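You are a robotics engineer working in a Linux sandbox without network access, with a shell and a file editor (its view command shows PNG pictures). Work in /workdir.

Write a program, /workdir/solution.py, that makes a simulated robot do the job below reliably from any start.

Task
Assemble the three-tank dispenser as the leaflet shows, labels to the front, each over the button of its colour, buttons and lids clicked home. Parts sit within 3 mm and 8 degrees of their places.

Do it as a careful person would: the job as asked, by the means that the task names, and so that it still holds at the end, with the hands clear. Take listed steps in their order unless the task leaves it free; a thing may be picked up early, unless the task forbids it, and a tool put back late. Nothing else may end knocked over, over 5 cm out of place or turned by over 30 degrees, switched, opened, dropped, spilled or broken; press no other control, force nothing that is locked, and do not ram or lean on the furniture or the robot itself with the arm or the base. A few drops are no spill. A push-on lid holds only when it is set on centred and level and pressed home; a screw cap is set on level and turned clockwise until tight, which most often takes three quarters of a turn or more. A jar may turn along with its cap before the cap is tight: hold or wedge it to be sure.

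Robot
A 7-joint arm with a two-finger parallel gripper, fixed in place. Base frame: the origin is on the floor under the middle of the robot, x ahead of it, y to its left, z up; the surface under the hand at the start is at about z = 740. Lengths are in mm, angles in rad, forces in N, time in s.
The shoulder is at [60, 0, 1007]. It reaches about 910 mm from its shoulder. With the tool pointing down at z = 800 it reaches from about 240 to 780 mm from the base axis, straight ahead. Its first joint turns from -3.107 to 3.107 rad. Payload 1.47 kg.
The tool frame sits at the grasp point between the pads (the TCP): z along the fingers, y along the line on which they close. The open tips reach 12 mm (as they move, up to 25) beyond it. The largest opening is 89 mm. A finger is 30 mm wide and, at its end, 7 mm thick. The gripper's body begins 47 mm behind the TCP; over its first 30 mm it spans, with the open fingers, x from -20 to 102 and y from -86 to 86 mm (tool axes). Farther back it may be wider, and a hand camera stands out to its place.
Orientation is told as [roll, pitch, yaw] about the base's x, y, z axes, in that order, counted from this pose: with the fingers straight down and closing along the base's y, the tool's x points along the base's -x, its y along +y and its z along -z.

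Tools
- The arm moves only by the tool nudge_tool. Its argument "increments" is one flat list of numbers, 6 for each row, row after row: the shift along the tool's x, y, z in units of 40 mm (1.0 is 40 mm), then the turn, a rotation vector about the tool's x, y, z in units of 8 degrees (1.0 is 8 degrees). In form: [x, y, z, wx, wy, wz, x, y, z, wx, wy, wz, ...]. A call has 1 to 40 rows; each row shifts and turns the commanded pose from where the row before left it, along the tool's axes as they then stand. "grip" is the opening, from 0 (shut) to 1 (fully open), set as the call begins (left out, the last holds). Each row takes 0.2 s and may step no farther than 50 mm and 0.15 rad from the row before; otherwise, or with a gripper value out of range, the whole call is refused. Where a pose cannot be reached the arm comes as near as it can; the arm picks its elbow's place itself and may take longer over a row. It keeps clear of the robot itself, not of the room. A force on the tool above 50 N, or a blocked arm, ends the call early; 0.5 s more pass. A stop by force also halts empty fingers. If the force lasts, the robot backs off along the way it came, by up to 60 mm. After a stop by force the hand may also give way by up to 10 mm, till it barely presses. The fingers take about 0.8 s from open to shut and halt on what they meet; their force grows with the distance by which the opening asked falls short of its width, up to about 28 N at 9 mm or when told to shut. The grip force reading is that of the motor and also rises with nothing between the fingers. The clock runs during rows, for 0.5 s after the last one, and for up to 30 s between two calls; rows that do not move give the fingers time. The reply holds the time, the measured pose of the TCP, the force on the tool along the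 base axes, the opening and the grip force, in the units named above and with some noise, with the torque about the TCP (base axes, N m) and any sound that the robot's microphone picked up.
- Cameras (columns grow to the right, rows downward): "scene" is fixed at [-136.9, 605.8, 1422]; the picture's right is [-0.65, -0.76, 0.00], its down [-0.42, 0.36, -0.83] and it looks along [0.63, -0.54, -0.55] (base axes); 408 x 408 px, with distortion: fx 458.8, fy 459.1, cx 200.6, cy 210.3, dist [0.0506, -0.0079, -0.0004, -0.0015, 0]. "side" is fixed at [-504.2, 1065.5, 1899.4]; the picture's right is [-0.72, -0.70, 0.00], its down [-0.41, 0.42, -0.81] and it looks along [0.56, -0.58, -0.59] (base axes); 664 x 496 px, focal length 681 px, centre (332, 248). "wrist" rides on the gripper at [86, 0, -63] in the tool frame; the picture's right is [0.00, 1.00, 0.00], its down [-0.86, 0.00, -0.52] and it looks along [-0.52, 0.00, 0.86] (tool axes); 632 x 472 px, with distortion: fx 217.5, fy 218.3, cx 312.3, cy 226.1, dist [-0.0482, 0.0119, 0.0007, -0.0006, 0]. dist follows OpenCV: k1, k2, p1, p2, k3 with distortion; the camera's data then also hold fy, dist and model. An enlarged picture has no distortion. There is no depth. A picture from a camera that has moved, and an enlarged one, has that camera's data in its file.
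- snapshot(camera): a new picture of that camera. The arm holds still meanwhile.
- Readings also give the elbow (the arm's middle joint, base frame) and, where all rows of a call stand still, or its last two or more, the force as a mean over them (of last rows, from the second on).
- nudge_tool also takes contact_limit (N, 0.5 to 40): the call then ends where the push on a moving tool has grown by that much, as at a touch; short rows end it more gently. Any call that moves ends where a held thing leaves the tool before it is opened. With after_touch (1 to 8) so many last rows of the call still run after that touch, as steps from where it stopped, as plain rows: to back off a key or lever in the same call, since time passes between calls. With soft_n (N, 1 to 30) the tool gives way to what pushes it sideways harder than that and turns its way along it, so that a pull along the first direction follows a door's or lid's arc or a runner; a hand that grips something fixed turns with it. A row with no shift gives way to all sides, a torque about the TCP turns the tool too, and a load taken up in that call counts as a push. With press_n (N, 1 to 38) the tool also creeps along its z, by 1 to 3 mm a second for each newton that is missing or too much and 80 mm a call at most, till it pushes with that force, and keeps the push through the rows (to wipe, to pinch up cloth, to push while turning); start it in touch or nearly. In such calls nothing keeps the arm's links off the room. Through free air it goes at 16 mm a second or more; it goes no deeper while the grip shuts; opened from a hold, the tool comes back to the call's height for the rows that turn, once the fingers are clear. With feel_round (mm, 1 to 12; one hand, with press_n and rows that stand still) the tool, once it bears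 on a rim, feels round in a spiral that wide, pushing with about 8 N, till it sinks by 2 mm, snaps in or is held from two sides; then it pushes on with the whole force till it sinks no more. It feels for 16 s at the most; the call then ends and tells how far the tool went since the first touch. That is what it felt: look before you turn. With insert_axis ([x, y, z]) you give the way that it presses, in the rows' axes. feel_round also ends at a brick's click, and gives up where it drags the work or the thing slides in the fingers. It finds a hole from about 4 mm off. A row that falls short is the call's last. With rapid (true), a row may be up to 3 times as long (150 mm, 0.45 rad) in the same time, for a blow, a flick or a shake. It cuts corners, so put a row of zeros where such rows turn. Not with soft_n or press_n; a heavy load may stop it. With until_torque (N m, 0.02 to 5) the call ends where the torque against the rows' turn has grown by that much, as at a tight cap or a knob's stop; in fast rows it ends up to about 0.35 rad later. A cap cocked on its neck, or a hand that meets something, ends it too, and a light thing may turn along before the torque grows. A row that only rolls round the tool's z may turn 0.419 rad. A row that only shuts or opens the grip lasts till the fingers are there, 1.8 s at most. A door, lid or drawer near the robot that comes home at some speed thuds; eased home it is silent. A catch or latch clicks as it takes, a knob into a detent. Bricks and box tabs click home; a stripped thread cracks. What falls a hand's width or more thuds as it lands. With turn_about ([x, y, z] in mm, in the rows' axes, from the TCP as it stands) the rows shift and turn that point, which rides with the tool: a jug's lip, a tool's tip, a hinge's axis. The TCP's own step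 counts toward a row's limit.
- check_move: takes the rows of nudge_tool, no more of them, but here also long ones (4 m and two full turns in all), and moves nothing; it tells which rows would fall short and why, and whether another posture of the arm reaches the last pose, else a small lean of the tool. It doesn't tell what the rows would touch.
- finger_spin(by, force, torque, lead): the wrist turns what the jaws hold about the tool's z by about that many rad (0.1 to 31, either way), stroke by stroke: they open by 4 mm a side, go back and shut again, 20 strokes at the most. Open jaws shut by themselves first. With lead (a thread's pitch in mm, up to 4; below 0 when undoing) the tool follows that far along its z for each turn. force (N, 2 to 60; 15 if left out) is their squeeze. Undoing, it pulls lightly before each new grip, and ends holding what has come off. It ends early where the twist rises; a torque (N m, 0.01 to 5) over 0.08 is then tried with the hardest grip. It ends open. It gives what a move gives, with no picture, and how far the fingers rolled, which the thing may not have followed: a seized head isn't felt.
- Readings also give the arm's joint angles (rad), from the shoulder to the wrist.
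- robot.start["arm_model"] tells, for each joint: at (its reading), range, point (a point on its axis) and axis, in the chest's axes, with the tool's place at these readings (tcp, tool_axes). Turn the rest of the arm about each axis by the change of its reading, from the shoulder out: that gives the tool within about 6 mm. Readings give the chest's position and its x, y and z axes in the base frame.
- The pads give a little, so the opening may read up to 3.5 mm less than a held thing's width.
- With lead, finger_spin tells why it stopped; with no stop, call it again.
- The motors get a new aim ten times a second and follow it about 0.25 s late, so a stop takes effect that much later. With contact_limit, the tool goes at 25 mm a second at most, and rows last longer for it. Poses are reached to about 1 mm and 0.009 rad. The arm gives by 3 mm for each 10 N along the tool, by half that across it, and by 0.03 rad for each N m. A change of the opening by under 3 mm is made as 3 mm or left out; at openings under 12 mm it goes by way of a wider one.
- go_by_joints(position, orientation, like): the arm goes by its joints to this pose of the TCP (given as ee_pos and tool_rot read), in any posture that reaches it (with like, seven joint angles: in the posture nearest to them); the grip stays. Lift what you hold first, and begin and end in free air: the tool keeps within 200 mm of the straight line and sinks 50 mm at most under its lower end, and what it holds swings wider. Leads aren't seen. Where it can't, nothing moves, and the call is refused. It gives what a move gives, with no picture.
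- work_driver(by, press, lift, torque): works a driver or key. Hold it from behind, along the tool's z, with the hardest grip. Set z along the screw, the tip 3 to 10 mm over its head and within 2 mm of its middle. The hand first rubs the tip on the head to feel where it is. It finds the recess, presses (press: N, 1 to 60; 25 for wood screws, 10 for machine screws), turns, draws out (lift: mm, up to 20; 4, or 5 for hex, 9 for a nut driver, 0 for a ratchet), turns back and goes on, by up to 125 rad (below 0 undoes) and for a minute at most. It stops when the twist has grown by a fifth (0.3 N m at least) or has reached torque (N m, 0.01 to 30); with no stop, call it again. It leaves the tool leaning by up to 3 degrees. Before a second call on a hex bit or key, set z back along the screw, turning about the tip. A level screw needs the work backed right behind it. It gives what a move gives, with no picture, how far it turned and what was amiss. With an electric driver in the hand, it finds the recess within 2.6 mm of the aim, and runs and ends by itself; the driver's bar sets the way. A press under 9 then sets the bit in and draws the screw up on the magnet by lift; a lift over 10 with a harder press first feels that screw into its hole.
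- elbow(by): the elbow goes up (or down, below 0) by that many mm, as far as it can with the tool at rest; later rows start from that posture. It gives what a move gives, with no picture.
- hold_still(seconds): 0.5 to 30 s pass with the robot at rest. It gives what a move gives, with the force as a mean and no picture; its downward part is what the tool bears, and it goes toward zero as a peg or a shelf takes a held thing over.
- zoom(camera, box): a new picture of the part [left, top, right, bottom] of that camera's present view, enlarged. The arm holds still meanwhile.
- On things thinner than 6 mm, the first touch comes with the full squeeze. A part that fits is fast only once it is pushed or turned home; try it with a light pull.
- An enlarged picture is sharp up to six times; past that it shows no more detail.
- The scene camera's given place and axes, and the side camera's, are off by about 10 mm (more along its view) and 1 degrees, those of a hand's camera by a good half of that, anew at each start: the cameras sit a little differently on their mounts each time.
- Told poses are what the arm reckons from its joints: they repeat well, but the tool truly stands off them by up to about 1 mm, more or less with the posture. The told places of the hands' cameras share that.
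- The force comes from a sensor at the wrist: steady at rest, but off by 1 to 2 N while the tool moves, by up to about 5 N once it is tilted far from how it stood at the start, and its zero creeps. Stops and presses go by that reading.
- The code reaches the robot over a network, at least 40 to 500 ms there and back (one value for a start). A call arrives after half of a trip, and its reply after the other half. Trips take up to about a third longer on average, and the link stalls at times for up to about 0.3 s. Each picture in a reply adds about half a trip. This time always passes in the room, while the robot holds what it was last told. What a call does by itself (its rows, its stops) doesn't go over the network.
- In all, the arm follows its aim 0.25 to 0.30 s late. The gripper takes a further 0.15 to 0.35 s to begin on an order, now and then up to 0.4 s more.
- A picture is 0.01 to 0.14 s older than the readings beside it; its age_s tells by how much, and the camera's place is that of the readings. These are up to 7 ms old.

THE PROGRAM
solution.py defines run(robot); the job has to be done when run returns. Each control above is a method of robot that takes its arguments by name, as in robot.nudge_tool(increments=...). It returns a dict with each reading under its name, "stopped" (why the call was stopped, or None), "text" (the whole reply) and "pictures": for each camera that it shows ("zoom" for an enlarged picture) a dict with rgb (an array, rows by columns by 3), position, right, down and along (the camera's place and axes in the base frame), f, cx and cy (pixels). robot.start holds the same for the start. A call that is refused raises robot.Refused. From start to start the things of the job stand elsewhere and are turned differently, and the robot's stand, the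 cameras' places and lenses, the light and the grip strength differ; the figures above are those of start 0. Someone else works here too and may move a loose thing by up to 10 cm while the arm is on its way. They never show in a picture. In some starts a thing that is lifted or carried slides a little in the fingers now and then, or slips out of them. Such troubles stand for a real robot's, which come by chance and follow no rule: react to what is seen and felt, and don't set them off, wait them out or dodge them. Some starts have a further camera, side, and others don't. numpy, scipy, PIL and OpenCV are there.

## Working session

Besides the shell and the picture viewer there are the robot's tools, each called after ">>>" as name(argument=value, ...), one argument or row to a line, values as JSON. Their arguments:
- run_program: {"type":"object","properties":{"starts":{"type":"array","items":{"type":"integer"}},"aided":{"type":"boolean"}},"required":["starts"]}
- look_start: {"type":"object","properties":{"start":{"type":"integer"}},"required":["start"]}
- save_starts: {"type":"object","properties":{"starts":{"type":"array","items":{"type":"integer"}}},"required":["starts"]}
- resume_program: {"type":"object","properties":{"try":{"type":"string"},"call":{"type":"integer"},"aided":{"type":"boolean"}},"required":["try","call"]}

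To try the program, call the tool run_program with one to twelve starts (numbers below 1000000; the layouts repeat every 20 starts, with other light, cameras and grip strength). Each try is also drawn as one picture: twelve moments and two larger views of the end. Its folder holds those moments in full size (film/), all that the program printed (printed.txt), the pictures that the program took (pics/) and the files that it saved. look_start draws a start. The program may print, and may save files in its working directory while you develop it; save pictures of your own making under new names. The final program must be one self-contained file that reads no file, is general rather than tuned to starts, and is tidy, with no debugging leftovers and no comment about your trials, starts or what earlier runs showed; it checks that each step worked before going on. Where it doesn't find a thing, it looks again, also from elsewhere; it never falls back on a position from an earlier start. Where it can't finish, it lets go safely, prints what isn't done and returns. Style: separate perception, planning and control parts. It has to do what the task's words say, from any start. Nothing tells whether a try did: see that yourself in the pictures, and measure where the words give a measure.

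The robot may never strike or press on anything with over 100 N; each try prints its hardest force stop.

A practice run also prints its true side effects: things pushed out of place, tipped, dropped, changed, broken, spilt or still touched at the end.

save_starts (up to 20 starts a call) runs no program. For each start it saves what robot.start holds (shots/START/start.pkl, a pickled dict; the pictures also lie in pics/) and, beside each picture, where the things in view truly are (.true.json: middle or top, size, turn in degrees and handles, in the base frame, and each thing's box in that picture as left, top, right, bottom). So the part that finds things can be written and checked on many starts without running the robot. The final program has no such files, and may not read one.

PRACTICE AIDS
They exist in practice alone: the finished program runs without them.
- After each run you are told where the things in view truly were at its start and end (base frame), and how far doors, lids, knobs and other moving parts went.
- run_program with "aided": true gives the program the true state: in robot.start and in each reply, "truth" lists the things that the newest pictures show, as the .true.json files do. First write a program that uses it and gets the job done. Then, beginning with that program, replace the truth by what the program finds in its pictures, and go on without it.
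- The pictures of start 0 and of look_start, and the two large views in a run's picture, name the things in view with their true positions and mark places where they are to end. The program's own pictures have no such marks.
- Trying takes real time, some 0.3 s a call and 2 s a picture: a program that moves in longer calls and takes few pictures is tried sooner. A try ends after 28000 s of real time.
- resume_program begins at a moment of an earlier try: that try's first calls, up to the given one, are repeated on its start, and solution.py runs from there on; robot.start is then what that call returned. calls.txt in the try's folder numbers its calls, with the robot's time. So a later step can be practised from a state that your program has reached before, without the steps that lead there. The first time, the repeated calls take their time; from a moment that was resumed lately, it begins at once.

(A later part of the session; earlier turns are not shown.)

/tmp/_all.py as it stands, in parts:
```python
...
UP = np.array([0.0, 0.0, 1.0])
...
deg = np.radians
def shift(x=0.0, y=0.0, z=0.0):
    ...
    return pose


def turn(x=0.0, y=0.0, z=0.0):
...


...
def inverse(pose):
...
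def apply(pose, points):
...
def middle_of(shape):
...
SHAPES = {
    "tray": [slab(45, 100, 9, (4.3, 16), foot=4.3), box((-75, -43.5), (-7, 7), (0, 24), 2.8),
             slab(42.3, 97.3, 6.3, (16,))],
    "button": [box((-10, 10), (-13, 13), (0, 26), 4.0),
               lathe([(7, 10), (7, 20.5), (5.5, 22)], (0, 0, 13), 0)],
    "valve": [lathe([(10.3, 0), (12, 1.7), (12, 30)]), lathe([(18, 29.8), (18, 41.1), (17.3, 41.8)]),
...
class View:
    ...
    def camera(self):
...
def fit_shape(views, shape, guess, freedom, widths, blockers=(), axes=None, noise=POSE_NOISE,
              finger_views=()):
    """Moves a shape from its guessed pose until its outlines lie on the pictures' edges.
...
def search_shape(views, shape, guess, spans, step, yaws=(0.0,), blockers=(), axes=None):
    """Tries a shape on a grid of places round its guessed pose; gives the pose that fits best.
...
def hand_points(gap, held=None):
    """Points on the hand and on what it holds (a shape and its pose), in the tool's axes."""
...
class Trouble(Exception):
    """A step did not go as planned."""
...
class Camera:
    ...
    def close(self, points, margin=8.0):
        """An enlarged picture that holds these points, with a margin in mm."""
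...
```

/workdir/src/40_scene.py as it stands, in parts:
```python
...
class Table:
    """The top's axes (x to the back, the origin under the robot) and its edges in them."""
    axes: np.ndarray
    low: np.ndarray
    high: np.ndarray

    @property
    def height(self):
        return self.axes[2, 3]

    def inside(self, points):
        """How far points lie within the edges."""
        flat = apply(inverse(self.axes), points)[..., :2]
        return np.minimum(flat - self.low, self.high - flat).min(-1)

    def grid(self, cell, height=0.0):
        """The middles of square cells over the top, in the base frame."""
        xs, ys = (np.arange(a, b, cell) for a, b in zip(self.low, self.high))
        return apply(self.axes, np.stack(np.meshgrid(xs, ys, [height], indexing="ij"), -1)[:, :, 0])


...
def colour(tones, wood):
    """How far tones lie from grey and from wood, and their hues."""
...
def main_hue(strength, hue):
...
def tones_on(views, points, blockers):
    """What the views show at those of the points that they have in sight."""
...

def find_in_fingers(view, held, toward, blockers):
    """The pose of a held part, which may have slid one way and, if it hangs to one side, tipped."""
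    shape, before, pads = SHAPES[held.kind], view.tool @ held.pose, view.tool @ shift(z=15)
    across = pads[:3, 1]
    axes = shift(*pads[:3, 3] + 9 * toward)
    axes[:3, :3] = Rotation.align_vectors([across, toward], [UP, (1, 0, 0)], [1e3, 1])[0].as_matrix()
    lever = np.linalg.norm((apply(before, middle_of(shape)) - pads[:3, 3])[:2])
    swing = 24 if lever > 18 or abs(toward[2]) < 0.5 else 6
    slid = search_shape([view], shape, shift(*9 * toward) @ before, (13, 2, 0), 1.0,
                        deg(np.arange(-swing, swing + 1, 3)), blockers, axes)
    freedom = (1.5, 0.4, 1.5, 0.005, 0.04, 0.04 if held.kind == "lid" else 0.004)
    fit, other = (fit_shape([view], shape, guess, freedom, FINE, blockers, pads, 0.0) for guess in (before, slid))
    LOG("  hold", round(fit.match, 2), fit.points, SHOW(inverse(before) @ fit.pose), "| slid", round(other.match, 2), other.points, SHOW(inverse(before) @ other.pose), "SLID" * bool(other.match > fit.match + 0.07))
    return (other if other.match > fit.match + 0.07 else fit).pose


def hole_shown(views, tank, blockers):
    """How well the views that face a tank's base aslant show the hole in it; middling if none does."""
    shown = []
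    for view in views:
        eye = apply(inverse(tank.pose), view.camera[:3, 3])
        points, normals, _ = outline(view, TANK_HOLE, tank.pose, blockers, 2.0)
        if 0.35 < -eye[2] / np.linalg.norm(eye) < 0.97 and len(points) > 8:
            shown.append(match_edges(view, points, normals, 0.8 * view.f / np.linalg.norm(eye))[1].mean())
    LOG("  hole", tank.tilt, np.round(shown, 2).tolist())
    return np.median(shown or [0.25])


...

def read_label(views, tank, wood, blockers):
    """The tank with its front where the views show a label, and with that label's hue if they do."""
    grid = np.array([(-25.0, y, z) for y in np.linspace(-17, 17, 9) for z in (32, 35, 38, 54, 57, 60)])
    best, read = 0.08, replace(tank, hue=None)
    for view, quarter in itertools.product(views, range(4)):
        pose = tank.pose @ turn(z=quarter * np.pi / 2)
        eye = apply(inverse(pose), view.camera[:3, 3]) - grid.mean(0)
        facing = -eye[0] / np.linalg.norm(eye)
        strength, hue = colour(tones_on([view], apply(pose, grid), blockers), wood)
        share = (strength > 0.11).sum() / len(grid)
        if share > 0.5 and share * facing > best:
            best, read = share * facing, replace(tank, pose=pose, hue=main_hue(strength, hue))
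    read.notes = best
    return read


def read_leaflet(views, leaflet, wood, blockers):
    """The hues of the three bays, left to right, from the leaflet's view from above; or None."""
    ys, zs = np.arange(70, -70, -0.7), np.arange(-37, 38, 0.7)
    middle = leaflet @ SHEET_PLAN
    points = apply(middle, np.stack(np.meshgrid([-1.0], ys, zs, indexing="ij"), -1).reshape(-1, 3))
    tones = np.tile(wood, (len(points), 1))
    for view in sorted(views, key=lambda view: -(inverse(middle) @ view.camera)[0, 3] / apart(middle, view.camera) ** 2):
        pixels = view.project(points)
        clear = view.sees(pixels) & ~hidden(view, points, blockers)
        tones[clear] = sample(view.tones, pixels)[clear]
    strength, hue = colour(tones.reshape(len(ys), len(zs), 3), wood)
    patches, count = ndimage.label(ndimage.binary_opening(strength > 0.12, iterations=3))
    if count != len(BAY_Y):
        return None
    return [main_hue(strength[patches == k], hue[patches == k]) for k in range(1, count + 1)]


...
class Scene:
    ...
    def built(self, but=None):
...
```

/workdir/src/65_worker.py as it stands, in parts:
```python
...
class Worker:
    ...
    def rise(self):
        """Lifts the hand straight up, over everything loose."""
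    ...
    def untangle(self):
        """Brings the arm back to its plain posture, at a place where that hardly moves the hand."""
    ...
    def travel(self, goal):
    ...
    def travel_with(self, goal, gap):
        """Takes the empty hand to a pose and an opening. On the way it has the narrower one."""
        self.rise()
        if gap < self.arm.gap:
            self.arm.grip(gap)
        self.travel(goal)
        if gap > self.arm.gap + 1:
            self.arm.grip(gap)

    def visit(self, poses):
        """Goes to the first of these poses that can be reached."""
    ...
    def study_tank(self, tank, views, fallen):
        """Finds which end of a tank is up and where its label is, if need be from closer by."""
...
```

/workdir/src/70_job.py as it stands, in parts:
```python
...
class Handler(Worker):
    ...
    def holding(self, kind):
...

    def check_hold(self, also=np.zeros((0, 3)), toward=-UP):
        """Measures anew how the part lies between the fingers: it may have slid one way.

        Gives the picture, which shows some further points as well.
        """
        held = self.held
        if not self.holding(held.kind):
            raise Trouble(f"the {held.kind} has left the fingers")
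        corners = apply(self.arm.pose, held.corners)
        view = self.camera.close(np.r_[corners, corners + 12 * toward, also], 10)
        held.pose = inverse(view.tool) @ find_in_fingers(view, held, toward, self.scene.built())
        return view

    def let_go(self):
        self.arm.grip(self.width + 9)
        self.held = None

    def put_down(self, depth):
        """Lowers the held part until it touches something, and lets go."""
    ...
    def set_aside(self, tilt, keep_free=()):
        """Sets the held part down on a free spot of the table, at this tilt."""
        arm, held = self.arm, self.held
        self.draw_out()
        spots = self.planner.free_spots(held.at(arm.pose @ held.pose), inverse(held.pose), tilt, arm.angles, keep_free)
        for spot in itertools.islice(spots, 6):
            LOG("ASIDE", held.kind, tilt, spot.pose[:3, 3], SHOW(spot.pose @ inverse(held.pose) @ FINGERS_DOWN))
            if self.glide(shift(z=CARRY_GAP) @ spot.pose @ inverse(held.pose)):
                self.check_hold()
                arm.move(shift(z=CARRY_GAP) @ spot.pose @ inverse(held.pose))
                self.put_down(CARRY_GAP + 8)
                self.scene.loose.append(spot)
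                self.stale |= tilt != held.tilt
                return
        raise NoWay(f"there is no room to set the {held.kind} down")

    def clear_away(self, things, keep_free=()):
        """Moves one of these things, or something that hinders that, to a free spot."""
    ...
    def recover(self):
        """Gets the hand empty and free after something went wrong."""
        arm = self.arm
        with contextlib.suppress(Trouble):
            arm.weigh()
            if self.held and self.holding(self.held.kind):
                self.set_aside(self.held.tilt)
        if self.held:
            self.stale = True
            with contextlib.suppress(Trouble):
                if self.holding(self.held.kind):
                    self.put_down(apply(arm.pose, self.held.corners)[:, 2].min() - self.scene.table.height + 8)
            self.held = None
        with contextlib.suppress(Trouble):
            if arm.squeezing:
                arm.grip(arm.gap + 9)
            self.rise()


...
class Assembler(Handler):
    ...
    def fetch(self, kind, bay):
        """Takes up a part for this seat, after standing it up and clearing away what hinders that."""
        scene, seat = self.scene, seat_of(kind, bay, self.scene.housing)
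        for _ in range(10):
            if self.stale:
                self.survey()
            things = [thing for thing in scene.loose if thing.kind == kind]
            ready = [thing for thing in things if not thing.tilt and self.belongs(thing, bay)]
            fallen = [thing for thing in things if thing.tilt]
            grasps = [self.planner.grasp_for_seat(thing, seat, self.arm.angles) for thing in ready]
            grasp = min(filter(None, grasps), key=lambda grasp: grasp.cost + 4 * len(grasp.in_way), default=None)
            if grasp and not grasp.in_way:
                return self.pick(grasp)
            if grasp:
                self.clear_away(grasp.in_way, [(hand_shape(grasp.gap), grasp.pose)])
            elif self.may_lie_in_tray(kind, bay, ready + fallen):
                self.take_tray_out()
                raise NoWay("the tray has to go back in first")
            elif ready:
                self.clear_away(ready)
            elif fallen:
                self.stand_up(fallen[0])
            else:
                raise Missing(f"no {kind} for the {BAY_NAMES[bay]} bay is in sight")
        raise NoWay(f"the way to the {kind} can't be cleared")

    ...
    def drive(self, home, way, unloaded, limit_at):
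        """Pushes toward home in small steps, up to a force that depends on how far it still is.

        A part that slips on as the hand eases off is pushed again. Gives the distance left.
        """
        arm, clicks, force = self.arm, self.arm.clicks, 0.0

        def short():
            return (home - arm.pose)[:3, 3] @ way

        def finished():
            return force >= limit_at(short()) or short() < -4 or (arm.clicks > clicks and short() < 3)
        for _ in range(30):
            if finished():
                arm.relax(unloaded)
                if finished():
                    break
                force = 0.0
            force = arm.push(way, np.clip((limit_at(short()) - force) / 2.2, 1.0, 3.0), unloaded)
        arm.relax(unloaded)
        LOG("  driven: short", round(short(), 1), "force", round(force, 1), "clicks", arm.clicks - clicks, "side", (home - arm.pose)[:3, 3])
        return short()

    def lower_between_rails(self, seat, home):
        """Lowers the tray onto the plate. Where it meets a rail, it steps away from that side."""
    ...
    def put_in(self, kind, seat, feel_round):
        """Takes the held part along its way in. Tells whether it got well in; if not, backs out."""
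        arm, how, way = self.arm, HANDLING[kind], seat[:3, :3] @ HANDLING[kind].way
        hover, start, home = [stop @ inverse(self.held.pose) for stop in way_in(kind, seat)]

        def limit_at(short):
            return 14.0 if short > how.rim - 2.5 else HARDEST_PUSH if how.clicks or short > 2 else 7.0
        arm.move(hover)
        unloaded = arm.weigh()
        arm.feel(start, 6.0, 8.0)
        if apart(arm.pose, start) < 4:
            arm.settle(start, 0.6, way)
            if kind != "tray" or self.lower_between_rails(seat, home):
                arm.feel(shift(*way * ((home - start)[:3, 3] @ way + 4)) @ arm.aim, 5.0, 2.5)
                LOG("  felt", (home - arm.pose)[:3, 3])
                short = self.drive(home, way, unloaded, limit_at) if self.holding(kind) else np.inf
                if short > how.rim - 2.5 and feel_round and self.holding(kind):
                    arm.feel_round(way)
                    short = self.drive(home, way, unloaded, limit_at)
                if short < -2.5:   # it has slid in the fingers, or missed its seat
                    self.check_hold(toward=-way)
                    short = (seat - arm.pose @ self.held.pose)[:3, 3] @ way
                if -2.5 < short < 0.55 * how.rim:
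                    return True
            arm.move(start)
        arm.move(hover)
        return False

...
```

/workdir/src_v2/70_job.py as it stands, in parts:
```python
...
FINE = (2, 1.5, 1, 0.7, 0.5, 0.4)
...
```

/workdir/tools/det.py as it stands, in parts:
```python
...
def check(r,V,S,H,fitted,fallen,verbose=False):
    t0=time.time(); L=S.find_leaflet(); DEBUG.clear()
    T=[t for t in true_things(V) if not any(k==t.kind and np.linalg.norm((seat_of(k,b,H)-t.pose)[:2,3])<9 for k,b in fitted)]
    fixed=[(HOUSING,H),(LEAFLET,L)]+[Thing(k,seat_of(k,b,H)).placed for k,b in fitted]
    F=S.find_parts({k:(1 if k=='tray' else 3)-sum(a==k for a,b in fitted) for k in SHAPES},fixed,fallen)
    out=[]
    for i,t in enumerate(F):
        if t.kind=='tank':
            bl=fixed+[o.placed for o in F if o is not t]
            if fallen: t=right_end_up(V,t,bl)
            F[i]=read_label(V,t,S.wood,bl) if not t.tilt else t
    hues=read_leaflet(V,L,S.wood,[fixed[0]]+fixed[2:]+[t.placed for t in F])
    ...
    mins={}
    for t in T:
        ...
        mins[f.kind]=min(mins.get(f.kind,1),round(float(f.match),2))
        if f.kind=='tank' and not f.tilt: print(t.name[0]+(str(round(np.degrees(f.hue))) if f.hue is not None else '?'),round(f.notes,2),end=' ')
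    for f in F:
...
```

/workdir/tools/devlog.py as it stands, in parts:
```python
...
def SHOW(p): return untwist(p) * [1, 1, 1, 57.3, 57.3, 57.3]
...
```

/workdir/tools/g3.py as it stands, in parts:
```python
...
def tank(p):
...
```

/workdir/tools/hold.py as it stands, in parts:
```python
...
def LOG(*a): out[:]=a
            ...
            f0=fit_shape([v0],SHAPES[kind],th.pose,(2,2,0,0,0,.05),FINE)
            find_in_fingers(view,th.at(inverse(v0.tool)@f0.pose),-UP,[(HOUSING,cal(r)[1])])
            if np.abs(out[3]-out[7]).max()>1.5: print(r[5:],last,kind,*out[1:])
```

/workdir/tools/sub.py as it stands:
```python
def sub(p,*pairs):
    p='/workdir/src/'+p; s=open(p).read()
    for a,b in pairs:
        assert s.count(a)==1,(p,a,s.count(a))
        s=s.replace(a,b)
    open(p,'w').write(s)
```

```bash
cd /workdir; grep -h "driven" runs/022*/log.txt | awk '{print $3}' | sort -n | uniq -c | tr '\n' ';' | tr -s ' '; python3 - <<'E'
exec(open('tools/sub.py').read())
s=open('src/40_scene.py').read()
old=s[s.index('def find_in_fingers('):s.index('def hole_shown(')]
old2=s[s.index('def read_label('):s.index('def read_leaflet(')]
sub('40_scene.py',(old,'''def find_in_fingers(view, held, blockers):
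    """The pose of a held part, which may have slid and, if it hangs to one side, tipped; or None."""
    shape, before, pads = SHAPES[held.kind], view.tool @ held.pose, view.tool @ shift(z=15)
    lever = np.linalg.norm((apply(before, middle_of(shape)) - pads[:3, 3])[:2])
    swing = 24 if lever > 18 else 6
    slid = search_shape([view], shape, shift(z=-9) @ before, (13, 13, 0), 1.0, deg(np.arange(-swing, swing + 1, 3)),
                        blockers, shift(z=-9) @ pads @ turn(x=np.pi / 2))
    freedom = (1.5, 0.4, 1.5, 0.005, 0.04, 0.04 if held.kind == "lid" else 0.004)
    fit, other = (fit_shape([view], shape, guess, freedom, FINE, blockers, pads, 0.0) for guess in (before, slid))
    LOG("  hold", round(fit.match, 2), fit.points, SHOW(inverse(before) @ fit.pose), "| slid", round(other.match, 2), other.points, SHOW(inverse(before) @ other.pose), "SLID" * bool(other.match > fit.match + 0.07))
    fit = other if other.match > fit.match + 0.07 else fit
    return fit.pose if fit.match > (0.82 if held.kind == "button" else 0.55) else None


'''),(old2,'''def read_label(views, tank, wood, blockers):
    """The tank with its label to the front and with that label's hue.

    If the views show no label, it has no hue, and the side that they show worst is its front.
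    """
    grid = np.array([(-25.0, y, z) for y in np.linspace(-17, 17, 9) for z in (32, 35, 38, 54, 57, 60)])
    sides = [tank.pose @ turn(z=quarter * np.pi / 2) for quarter in range(4)]
    best, read, shown = 0.08, None, np.zeros(4)
    for view, (side, pose) in itertools.product(views, enumerate(sides)):
        eye = apply(inverse(pose), view.camera[:3, 3]) - grid.mean(0)
        facing = -eye[0] / np.linalg.norm(eye)
        strength, hue = colour(tones_on([view], apply(pose, grid), blockers), wood)
        shown[side] = max(shown[side], facing * len(strength))
        share = (strength > 0.11).sum() / len(grid)
        if share > 0.5 and share * facing > best:
            best, read = share * facing, replace(tank, pose=pose, hue=main_hue(strength, hue))
    return read or replace(tank, pose=sides[shown.argmin()], hue=None)


'''))
s=open('src/70_job.py').read()
old=s[s.index('    def check_hold(self'):s.index('    def let_go(self):')]
sub('70_job.py',(old,'''    def check_hold(self, also=np.zeros((0, 3))):
        """Measures anew how the part lies between the fingers: it may have slid.

        Gives the picture, which shows some further points as well.
        """
        held = self.held
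        if not self.holding(held.kind):
            raise Trouble(f"the {held.kind} has left the fingers")
        corners = apply(self.arm.pose, held.corners)
        view = self.camera.close(np.r_[corners, corners - 20 * UP, also], 12)
        pose = find_in_fingers(view, held, self.scene.built())
        held.pose = inverse(view.tool) @ (shift(z=-12) @ view.tool @ held.pose if pose is None else pose)
        if pose is None:
            raise Trouble(f"it can't be told how the {held.kind} lies in the fingers")
        return view

'''),
('''                if short < -2.5:   # it has slid in the fingers, or missed its seat
                    self.check_hold(toward=-way)
                    short = (seat - arm.pose @ self.held.pose)[:3, 3] @ way
                if -2.5 < short''','''                if -3.5 < short'''),
('''        A part that slips on as the hand eases off is pushed again. Gives the distance left.
        """
        arm, clicks, force = self.arm, self.arm.clicks, 0.0
''','''        A part that slips on as the hand eases off is pushed again. Gives the distance left; if the
        part has slid in the fingers, the distance at which it was held up.
        """
        arm, clicks, force, held_up = self.arm, self.arm.clicks, 0.0, []
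'''),
('''1.0, 3.0), unloaded)
''','''1.0, 3.0), unloaded)
            held_up += [short()] if force > 22 else []
'''),
('''        return short()

    def lower''','''        return 0.0 if arm.clicks > clicks else held_up[0] if held_up and short() < -2.5 else short()

    def lower'''),
('''                    self.put_down(apply(arm.pose, self.held.corners)[:, 2].min() - self.scene.table.height + 8)''',
 '''                    self.put_down(apply(arm.pose, hand_points(arm.gap))[:, 2].min() - self.scene.table.height + 2)'''),
('''            fallen = [thing for thing in things if thing.tilt]
''','''            fallen = [thing for thing in things if thing.tilt]
            unread = [thing for thing in things if not thing.tilt and kind == "tank" and thing.hue is None]
'''),
('''            elif fallen:
''','''            elif unread:
                self.clear_away(unread)
            elif fallen:
'''),
('''                self.scene.loose.append(spot)
                self.stale |= tilt != held.tilt
''','''                self.scene.loose.append(spot)
                self.stale |= tilt != held.tilt
                if spot.kind == "tank" and spot.hue is None and not self.stale:
                    self.rise()
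                    self.scene.loose[-1] = self.study_tank(spot, [], False)
'''))
sub('65_worker.py',('''        self.travel(goal)
        if gap >''','''        self.travel(goal)
        if abs(self.arm.angles[0]) > 2.6:   # the shoulder has wound up on the way
            self.untangle()
            self.travel(goal)
        if gap >'''))
sub('40_scene.py',("    @property\n    def placed","    @property\n    def placed"))
E
sed -i "s/,round(f.notes,2),end=' ')/,end=' ')/" tools/det.py; sed -i 's/,-UP,\[(HOUSING/,[(HOUSING/' tools/hold.py; python3 tools/hold.py runs/021_start7 runs/022_start[34] | cut -c1-170
```

```text
 1 -13.8; 1 -6.4; 1 -5.2; 1 -4.1; 1 -2.2; 1 -1.9; 2 -1.7; 2 -1.6; 3 -1.5; 1 -1.4; 1 -1.3; 2 -1.2; 2 -1.1; 2 -1.0; 1 -0.9; 1 -0.8; 4 -0.7; 4 -0.6; 3 -0.4; 5 -0.3; 2 -0.2; 4 -0.1; 2 -0.0; 3 0.0; 3 0.1; 6 0.2; 3 0.3; 4 0.4; 5 0.5; 8 0.6; 3 0.7; 1 0.8; 3 0.9; 4 1.0; 2 1.1; 1 1.2; 1 1.3; 1 1.5; 1 1.7; 1 9.6;021_start7 93 tray 0.38 222 [-3.94  0.07 -2.13 -0.08  1.15  0.04] | slid 0.84 236 [-5.41 -0.09 -7.98 -0.21 -7.14 -0.13] SLID
021_start7 239 button 0.18 55 [ 0.34  0.01 -1.11 -0.01 -0.63  0.  ] | slid 0.99 34 [  0.09  -0.07 -19.4   -0.01  -1.13  -0.01] SLID
021_start7 508 button 0.27 102 [ 0.22 -0.1  -2.08  0.03 -2.99  0.16] | slid 0.33 115 [-3.67 -0.54 -7.78  0.05 -5.9   0.31] 
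021_start7 558 button 0.3 93 [0.44 1.11 1.17 0.01 1.31 0.01] | slid 0.43 82 [ -9.99   1.09 -10.92   0.07   0.21  -0.04] SLID
021_start7 646 valve 0.76 98 [-1.27 -1.82  1.66  0.1  -0.01  0.  ] | slid 0.89 93 [-0.35 -0.47 -1.49  0.1  -0.03 -0.  ] SLID
021_start7 944 tank 0.82 171 [ 0.04  0.47  0.34  1.13 -0.03 -0.02] | slid 0.78 169 [ 0.01  0.92 -0.15  3.28 -0.01 -0.06] 
022_start3 149 button 0.53 51 [ 0.11  0.01 -0.87  0.   -0.2   0.  ] | slid 0.76 40 [14.19 -0.    1.88 -0.02  0.01  0.01] SLID
022_start3 165 button 0.8 59 [ 1.23 -0.04 -0.21 -0.01 -0.96  0.  ] | slid 0.8 60 [ 3.38  0.07 -1.76 -0.   -4.31  0.02] 
022_start3 168 button 0.71 50 [ 0.79 -0.05  0.01 -0.02  0.33  0.  ] | slid 0.69 53 [10.15  0.08 -8.22 -0.01 -6.16  0.03] 
022_start3 174 button 0.65 49 [ 0.51 -0.    0.51 -0.02 -0.2   0.01] | slid 0.65 49 [-0.54  0.01  0.49 -0.02  5.97 -0.  ] 
022_start3 177 button 0.72 48 [ 1.51 -0.01 -0.65 -0.01 -0.19  0.  ] | slid 0.73 46 [ 8.87 -0.02 -8.09 -0.02  0.55  0.01] 
022_start3 185 button 0.99 21 [ 0.37 -0.    0.35 -0.02 -0.15  0.01] | slid 0.9 28 [-4.07  0.03  3.68 -0.01  6.23 -0.  ] 
022_start3 188 button 0.4 43 [ 0.34 -0.    0.33 -0.01 -0.17  0.01] | slid 0.45 52 [-4.57  0.04  6.72 -0.02 -8.13  0.03] 
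022_start3 196 button 0.99 21 [ 0.34 -0.    0.32 -0.03 -0.14  0.02] | slid 0.94 25 [-4.32  0.03  3.89 -0.01  6.14 -0.  ] 
022_start3 202 button 0.41 58 [ 0.38 -0.01  0.43 -0.01 -0.28  0.01] | slid 0.39 55 [ 17.71  -0.07 -16.4   -0.02  -3.52   0.01] 
022_start3 438 ring 0.8 156 [ 0.24  0.04 -0.83 -0.02 -0.07 -0.  ] | slid 0.77 155 [ 3.81  0.56 -3.92  0.39 -2.64 -0.  ] 
022_start3 540 ring 0.82 157 [-0.72 -0.39 -0.76 -0.35  0.37 -0.  ] | slid 0.81 157 [-2.25 -1.97 -2.64 -1.4   1.39 -0.01] 
022_start3 578 ring 0.84 155 [-0.1   0.38 -1.39 -0.07 -0.02  0.  ] | slid 0.82 156 [ 0.05  3.28 -3.9   1.82 -0.07  0.  ] 
022_start4 419 ring 0.84 150 [-0.2  -0.42 -0.67 -0.16  0.03  0.  ] | slid 0.73 140 [ -2.91 -11.67  -0.87  -1.23   0.26  -0.  ] 
```

```bash
cd /workdir && ls && wc -l src/*.py tools/*.py && cat tools/build.sh && ls runs | tail -20
```

```text
pics
runs
shots
solution.py
src
src_v1
src_v2
start0
tools
view
    18 src/00_head.py
   132 src/10_geometry.py
   122 src/20_shapes.py
   320 src/30_vision.py
   415 src/40_scene.py
   541 src/50_planning.py
   173 src/60_control.py
   222 src/65_worker.py
   406 src/70_job.py
     9 tools/c1.py
    21 tools/c2.py
    32 tools/det.py
   100 tools/dev.py
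    70 tools/devlog.py
    17 tools/g1.py
    37 tools/g2.py
    32 tools/g3.py
    32 tools/g4.py
    11 tools/h1.py
    16 tools/hold.py
    15 tools/insp.py
    46 tools/kin0.py
    13 tools/lg.py
    50 tools/lib0.py
    18 tools/m1.py
    13 tools/mont.py
    14 tools/plan.py
    12 tools/pm.py
     7 tools/post.py
    10 tools/slides.py
    13 tools/stats.py
     6 tools/sub.py
    17 tools/sum.py
    37 tools/t1.py
    16 tools/tt.py
    15 tools/v1.py
    11 tools/v2.py
    53 tools/x1.py
     6 tools/x2.py
    24 tools/x3.py
  3122 total
#!/bin/bash
# build.sh [extra files appended]
cd /workdir; cat src/[0-9]*.py "$@" > solution.py
015_start5
015_start6
016_start0
017_start0
017_start5
018_start0
018_start2
018_start5
019_start2
019_start7
020_start0
020_start7
021_start0
021_start7
022_start0
022_start1
022_start3
022_start4
022_start6
022_start8
```

```bash
cd /workdir && cat src/00_head.py src/10_geometry.py src/20_shapes.py
```

```text
"""Assembles the three-tank dispenser: tray, buttons, valves, seal rings, tanks and lids.

Parts of this file: geometry and shapes, perception, planning, control, and the job itself.
Lengths are in mm, angles in rad, forces in N. Poses are 4 x 4 matrices in the base frame.
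"""
import contextlib
import copy
import functools
import itertools
from dataclasses import dataclass, field, replace

import cv2
import numpy as np
from scipy import ndimage
from scipy.spatial import ConvexHull
from scipy.spatial.transform import Rotation


# ======================================================================================
# Geometry
# ======================================================================================

UP = np.array([0.0, 0.0, 1.0])
FINGERS_DOWN = np.diag([-1.0, 1.0, -1.0, 1.0])
deg = np.radians


def shift(x=0.0, y=0.0, z=0.0):
    pose = np.eye(4)
    pose[:3, 3] = x, y, z
    return pose


def turn(x=0.0, y=0.0, z=0.0):
    pose = np.eye(4)
    pose[:3, :3] = Rotation.from_rotvec([x, y, z]).as_matrix()
    return pose


def twist(six):
    return shift(*six[:3]) @ turn(*six[3:])


def untwist(pose):
    return np.r_[pose[:3, 3], Rotation.from_matrix(pose[:3, :3]).as_rotvec()]


def inverse(pose):
    back = np.eye(4)
    back[:3, :3] = pose[:3, :3].T
    back[:3, 3] = -pose[:3, :3].T @ pose[:3, 3]
    return back


def apply(pose, points):
    return np.asarray(points, float) @ pose[:3, :3].T + pose[:3, 3]


def adjoint(pose):
    """Carries a small twist from the pose's own axes into its parent's."""
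    rot = pose[:3, :3]
    return np.block([[rot, np.cross(pose[:3, 3], rot.T).T], [np.zeros((3, 3)), rot]])


def heading(pose, axis=0):
    return float(np.arctan2(pose[1, axis], pose[0, axis]))


def lean(pose):
    return float(np.arccos(np.clip(pose[2, 2], -1, 1)))


def wrap(angle, period=2 * np.pi):
    return (angle + period / 2) % period - period / 2


def apart(a, b):
    return float(np.linalg.norm(a[:3, 3] - b[:3, 3]))


def between(a, b, part):
    """The pose that lies this part of the way from a to b."""
    pose = a @ turn(*untwist(inverse(a) @ b)[3:] * part)
    pose[:3, 3] = a[:3, 3] + part * (b[:3, 3] - a[:3, 3])
    return pose


def hand_pose(point, yaw, tilt=0.0):
    """Fingers down, the camera behind them as seen along yaw; tilt swings the tips toward it."""
    return shift(*point) @ turn(z=yaw) @ turn(y=tilt) @ FINGERS_DOWN


class Piece:
    """A convex piece of a shape: the hull of some points, grown by a radius.

    A flat piece is only an outline on a face; a solid one also hides what lies behind it.
    """

    def __init__(self, points, radius=0.0, drawn=True):
        self.points, self.radius, self.drawn = np.asarray(points, float), radius, drawn
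        self.solid = np.linalg.matrix_rank(self.points - self.points[0], 1e-6) == 3
        if self.solid:
            planes = ConvexHull(self.points).equations
            self.planes = planes[np.unique(planes.round(4), axis=0, return_index=True)[1]]
            self.planes[:, 3] -= radius

    def depth(self, points):
        """About the distance of points from the piece; negative inside."""
        return (points @ self.planes[:, :3].T + self.planes[:, 3]).max(-1)

    def hides(self, eye, points, skin=0.35):
        """Tells which points the piece, less a thin skin, hides from the eye."""
        start = self.planes[:, :3] @ eye + self.planes[:, 3] + skin
        slope = (points - eye) @ self.planes[:, :3].T
        slope[np.abs(slope) < 1e-9] = 1e-9
        cut = -start / slope
        enter = np.where(slope < 0, cut, 0.0).max(1).clip(0)
        return enter < np.where(slope > 0, cut, 1.0).min(1).clip(None, 1)


def corners_of(shape):
    return np.concatenate([piece.points for piece in shape])


def middle_of(shape):
    corners = corners_of(shape)
    return (corners.min(0) + corners.max(0)) / 2


def box(xs, ys, zs, radius=0.0, **more):
    spans = [sorted({min(s) + radius, max(s) - radius}) for s in (xs, ys, zs)]
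    return Piece(list(itertools.product(*spans)), radius, **more)


def lathe(profile, at=(0, 0, 0), axis=2, sides=32, **more):
    """A round piece from (radius, height) pairs, about the z axis or the x axis."""
    angle = np.arange(sides) * 2 * np.pi / sides
    points = np.array([(r * np.cos(a), r * np.sin(a), h) for r, h in profile for a in angle])
    return Piece(np.roll(points, 1 if axis == 0 else 0, 1) + at, **more)


def slab(half_x, half_y, corner, heights, foot=0.0):
    """An upright prism on a rectangle with rounded corners, with a foot that tapers below it."""
    angle = (np.arange(4)[:, None] + np.linspace(0, 1, 5)).ravel() * np.pi / 2
    signs = np.repeat([(1, 1), (-1, 1), (-1, -1), (1, -1)], 5, 0)
    centres, rays = signs * (half_x - corner, half_y - corner), np.c_[np.cos(angle), np.sin(angle)]
    levels = [(corner, z) for z in heights] + ([(corner - foot, heights[0] - foot)] if foot else [])
    return Piece([(x, y, z) for radius, z in levels for x, y in centres + radius * rays])


# ======================================================================================
# Shapes of the hand, the housing and the parts
# ======================================================================================

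FULL_GAP = 88.8


def finger_reach(gap):
    """How far the finger tips stand beyond the TCP at this opening."""
    return float(np.sqrt(55.0 ** 2 - (gap / 2 - 9) ** 2) - 30.0)


def mirrored(rows):
    return [(x * a, y * b, z) for x, y, z in rows for a in (-1, 1) for b in (-1, 1)]


HAND_BODY = [
    Piece(mirrored([(19, 42, -47), (22, 51, -58), (36, 26, -148), (16, 48, -140), (30, 30, -95)])),
    lathe([(40, -148), (50, -260), (50, -315)], sides=12),
    box((-9, 9), (-55, 55), (-174, -156)),
    box((-57, -30), (-17, 17), (-126, -84)),
    Piece([(x, y, z) for x, z in ((77, -84), (100, -68), (112, -86), (88, -103)) for y in (-24, 24)]),
    Piece([(x, y, z) for x, z in ((34, -133), (34, -119), (80, -88), (86, -99)) for y in (-8, 8)])]


# The tips and pads of the fully open fingers, as the camera sees them.
FINGER_TIPS = [box((-x, x), (side * inner, side * outer), (-25, tip))
               for x, inner, outer, tip in ((15, 46.4, 52.45, 10.9), (14, 44.15, 46.4, 10.0)) for side in (-1, 1)]


@functools.lru_cache(maxsize=None)
def _fingers(gap):
    tip, half = finger_reach(gap), gap / 2
    swing = np.arccos((half - 9) / 55.0) - deg(31.5)
    knuckle = (35 + 55 * np.cos(swing), -93 + 55 * np.sin(swing))
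    pad = [(15, 0, 0), (15, 5, 0), (8, 7, 0), (8, 14, 14), (15, 0, 38), (15, 7, 38), (8, 18, 42)]
    link = [(15, half + 2, tip - 38), (9, half + 19, tip - 42), (15, 14, -55), (7, *knuckle),
            (7, knuckle[0] - 3, knuckle[1] - 9), (7, 48, -98)]
    pieces = []
    for side in (-1, 1):
        pieces += [Piece([(a * x, side * (half + y), tip - z) for x, y, z in pad for a in (-1, 1)]),
                   Piece([(a * x, side * y, z) for x, y, z in link for a in (-1, 1)])]
    return pieces


def hand_shape(gap):
    """The fingers, the gripper, its camera and the wrist, in the tool's axes."""
    return _fingers(round(min(max(gap, 0), FULL_GAP))) + HAND_BODY


# The housing's axes: on the table under the middle hole, x to the back, y to the left.
BAY_Y = (80.0, 0.0, -80.0)
PLATE_TOP, SHELF_TOP, WALL_TOP = 5.0, 98.0, 148.0
COLLAR_FRONT, COLLAR_Z, WALL_FRONT = -36.0, 84.0, 26.5


def _housing():
    pieces = [box((-84.6, 45.4), (-140, 140), (0, PLATE_TOP)),
              box((-21.8, WALL_FRONT), (-122, 122), (70, SHELF_TOP)),
              box((-21.8, WALL_FRONT), (-122, 122), (SHELF_TOP, SHELF_TOP)),
              box((WALL_FRONT, 36), (-122, 122), (PLATE_TOP, WALL_TOP), 1.0)]
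    for side in (-1, 1):
        pieces += [box((-21.8, WALL_FRONT), (side * 112.3, side * 122), (PLATE_TOP, 70)),
                   box((-49.2, WALL_FRONT), (side * 101.3, side * 112), (PLATE_TOP, 12), 0.8)]
    for y in BAY_Y:
        pieces += [lathe([(12.3, SHELF_TOP)], (0, y, 0)),
                   lathe([(12.5, COLLAR_FRONT), (12.5, -21.8)], (0, y, COLLAR_Z), 0),
                   lathe([(12.5, COLLAR_FRONT)], (0, y, COLLAR_Z), 0),
                   lathe([(8.7, COLLAR_FRONT)], (0, y, COLLAR_Z), 0)]
    return pieces


HOUSING = _housing()

# The leaflet's axes: the middle of the sheet's lower edge, x to the back. It leans on a foot.
SHEET_WIDTH, SHEET_LENGTH = 423.0, 302.5
SHEET = shift(z=4.0) @ turn(y=deg(14.3))
SHEET_PLAN = SHEET @ shift(0, -136, 47.5)   # its picture of the dispenser from above
SHEET_CORNERS = apply(SHEET, [(0, side * SHEET_WIDTH / 2, z) for side in (-1, 1) for z in (0, SHEET_LENGTH)])
LEAFLET = [Piece(SHEET_CORNERS),
           Piece([*SHEET_CORNERS, *SHEET_CORNERS + (8, 0, 0),
                  *box((0, 108), (-SHEET_WIDTH / 2, SHEET_WIDTH / 2), (0, 5)).points], drawn=False)]

LABEL = box((-25.1, -25.1), (-20.2, 20.2), (29.5, 62.3))

# A part's axes: under its middle as it stands in the dispenser, x to the back.
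SHAPES = {
    "tray": [slab(45, 100, 9, (4.3, 16), foot=4.3), box((-75, -43.5), (-7, 7), (0, 24), 2.8),
             slab(42.3, 97.3, 6.3, (16,))],
    "button": [box((-10, 10), (-13, 13), (0, 26), 4.0),
               lathe([(7, 10), (7, 20.5), (5.5, 22)], (0, 0, 13), 0)],
    "valve": [lathe([(10.3, 0), (12, 1.7), (12, 30)]), lathe([(18, 29.8), (18, 41.1), (17.3, 41.8)]),
              lathe([(6, 41.8), (6, 58.6), (4.6, 60)]), lathe([(4.6, 60)])],
    "ring": [lathe([(16, 0), (16, 8)]), lathe([(16, 8)]), lathe([(7.2, 8)])],
    "tank": [slab(25, 25, 4.6, (2.5, 90), foot=2.5), slab(25, 25, 4.6, (90,)), LABEL],
    "lid": [box((-21.2, 21.2), (-21.2, 21.2), (0, 7)), box((-25.5, 25.5), (-25.5, 25.5), (6.8, 10.9), 1.2),
            lathe([(7.9, 10.9), (9, 21.7), (8.1, 25)]), lathe([(8.1, 25)])]}

TRAY_FLOOR = 2.7
TANK_HOLE = [lathe([(6.5, 0)])]

# The tray with the room that there is in it.
OPEN_TRAY = [box((-45, 45), (-100, 100), (0, TRAY_FLOOR)), SHAPES["tray"][1],
             *(box((side * 42.3, side * 45), (-100, 100), (0, 16)) for side in (-1, 1)),
             *(box((-45, 45), (side * 97.3, side * 100), (0, 16)) for side in (-1, 1))]

# The tilts about its y axis at which a part can rest (0: as it stands in the dispenser), each with
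# the turn about the vertical that leaves its shape as it is (0: any turn). Both are in degrees.
RESTS = {"tray": {0: 360}, "button": {0: 360, -90: 90}, "valve": {0: 0, 78: 360}, "ring": {0: 0, 90: 180},
         "tank": {0: 90, 90: 360, 180: 90}, "lid": {0: 90, 141: 360, 180: 90}}


@functools.lru_cache(maxsize=None)
def resting(kind, tilt):
    """A part's pose at this tilt, in level axes on the surface under its middle."""
    if not tilt:
        return np.eye(4)
    pose = turn(y=deg(tilt))
    xs = apply(pose, corners_of(SHAPES[kind]))[:, 0]
    low = min(apply(pose, piece.points)[:, 2].min() - piece.radius for piece in SHAPES[kind])
    return shift(-(xs.min() + xs.max()) / 2, 0, -low) @ pose
```

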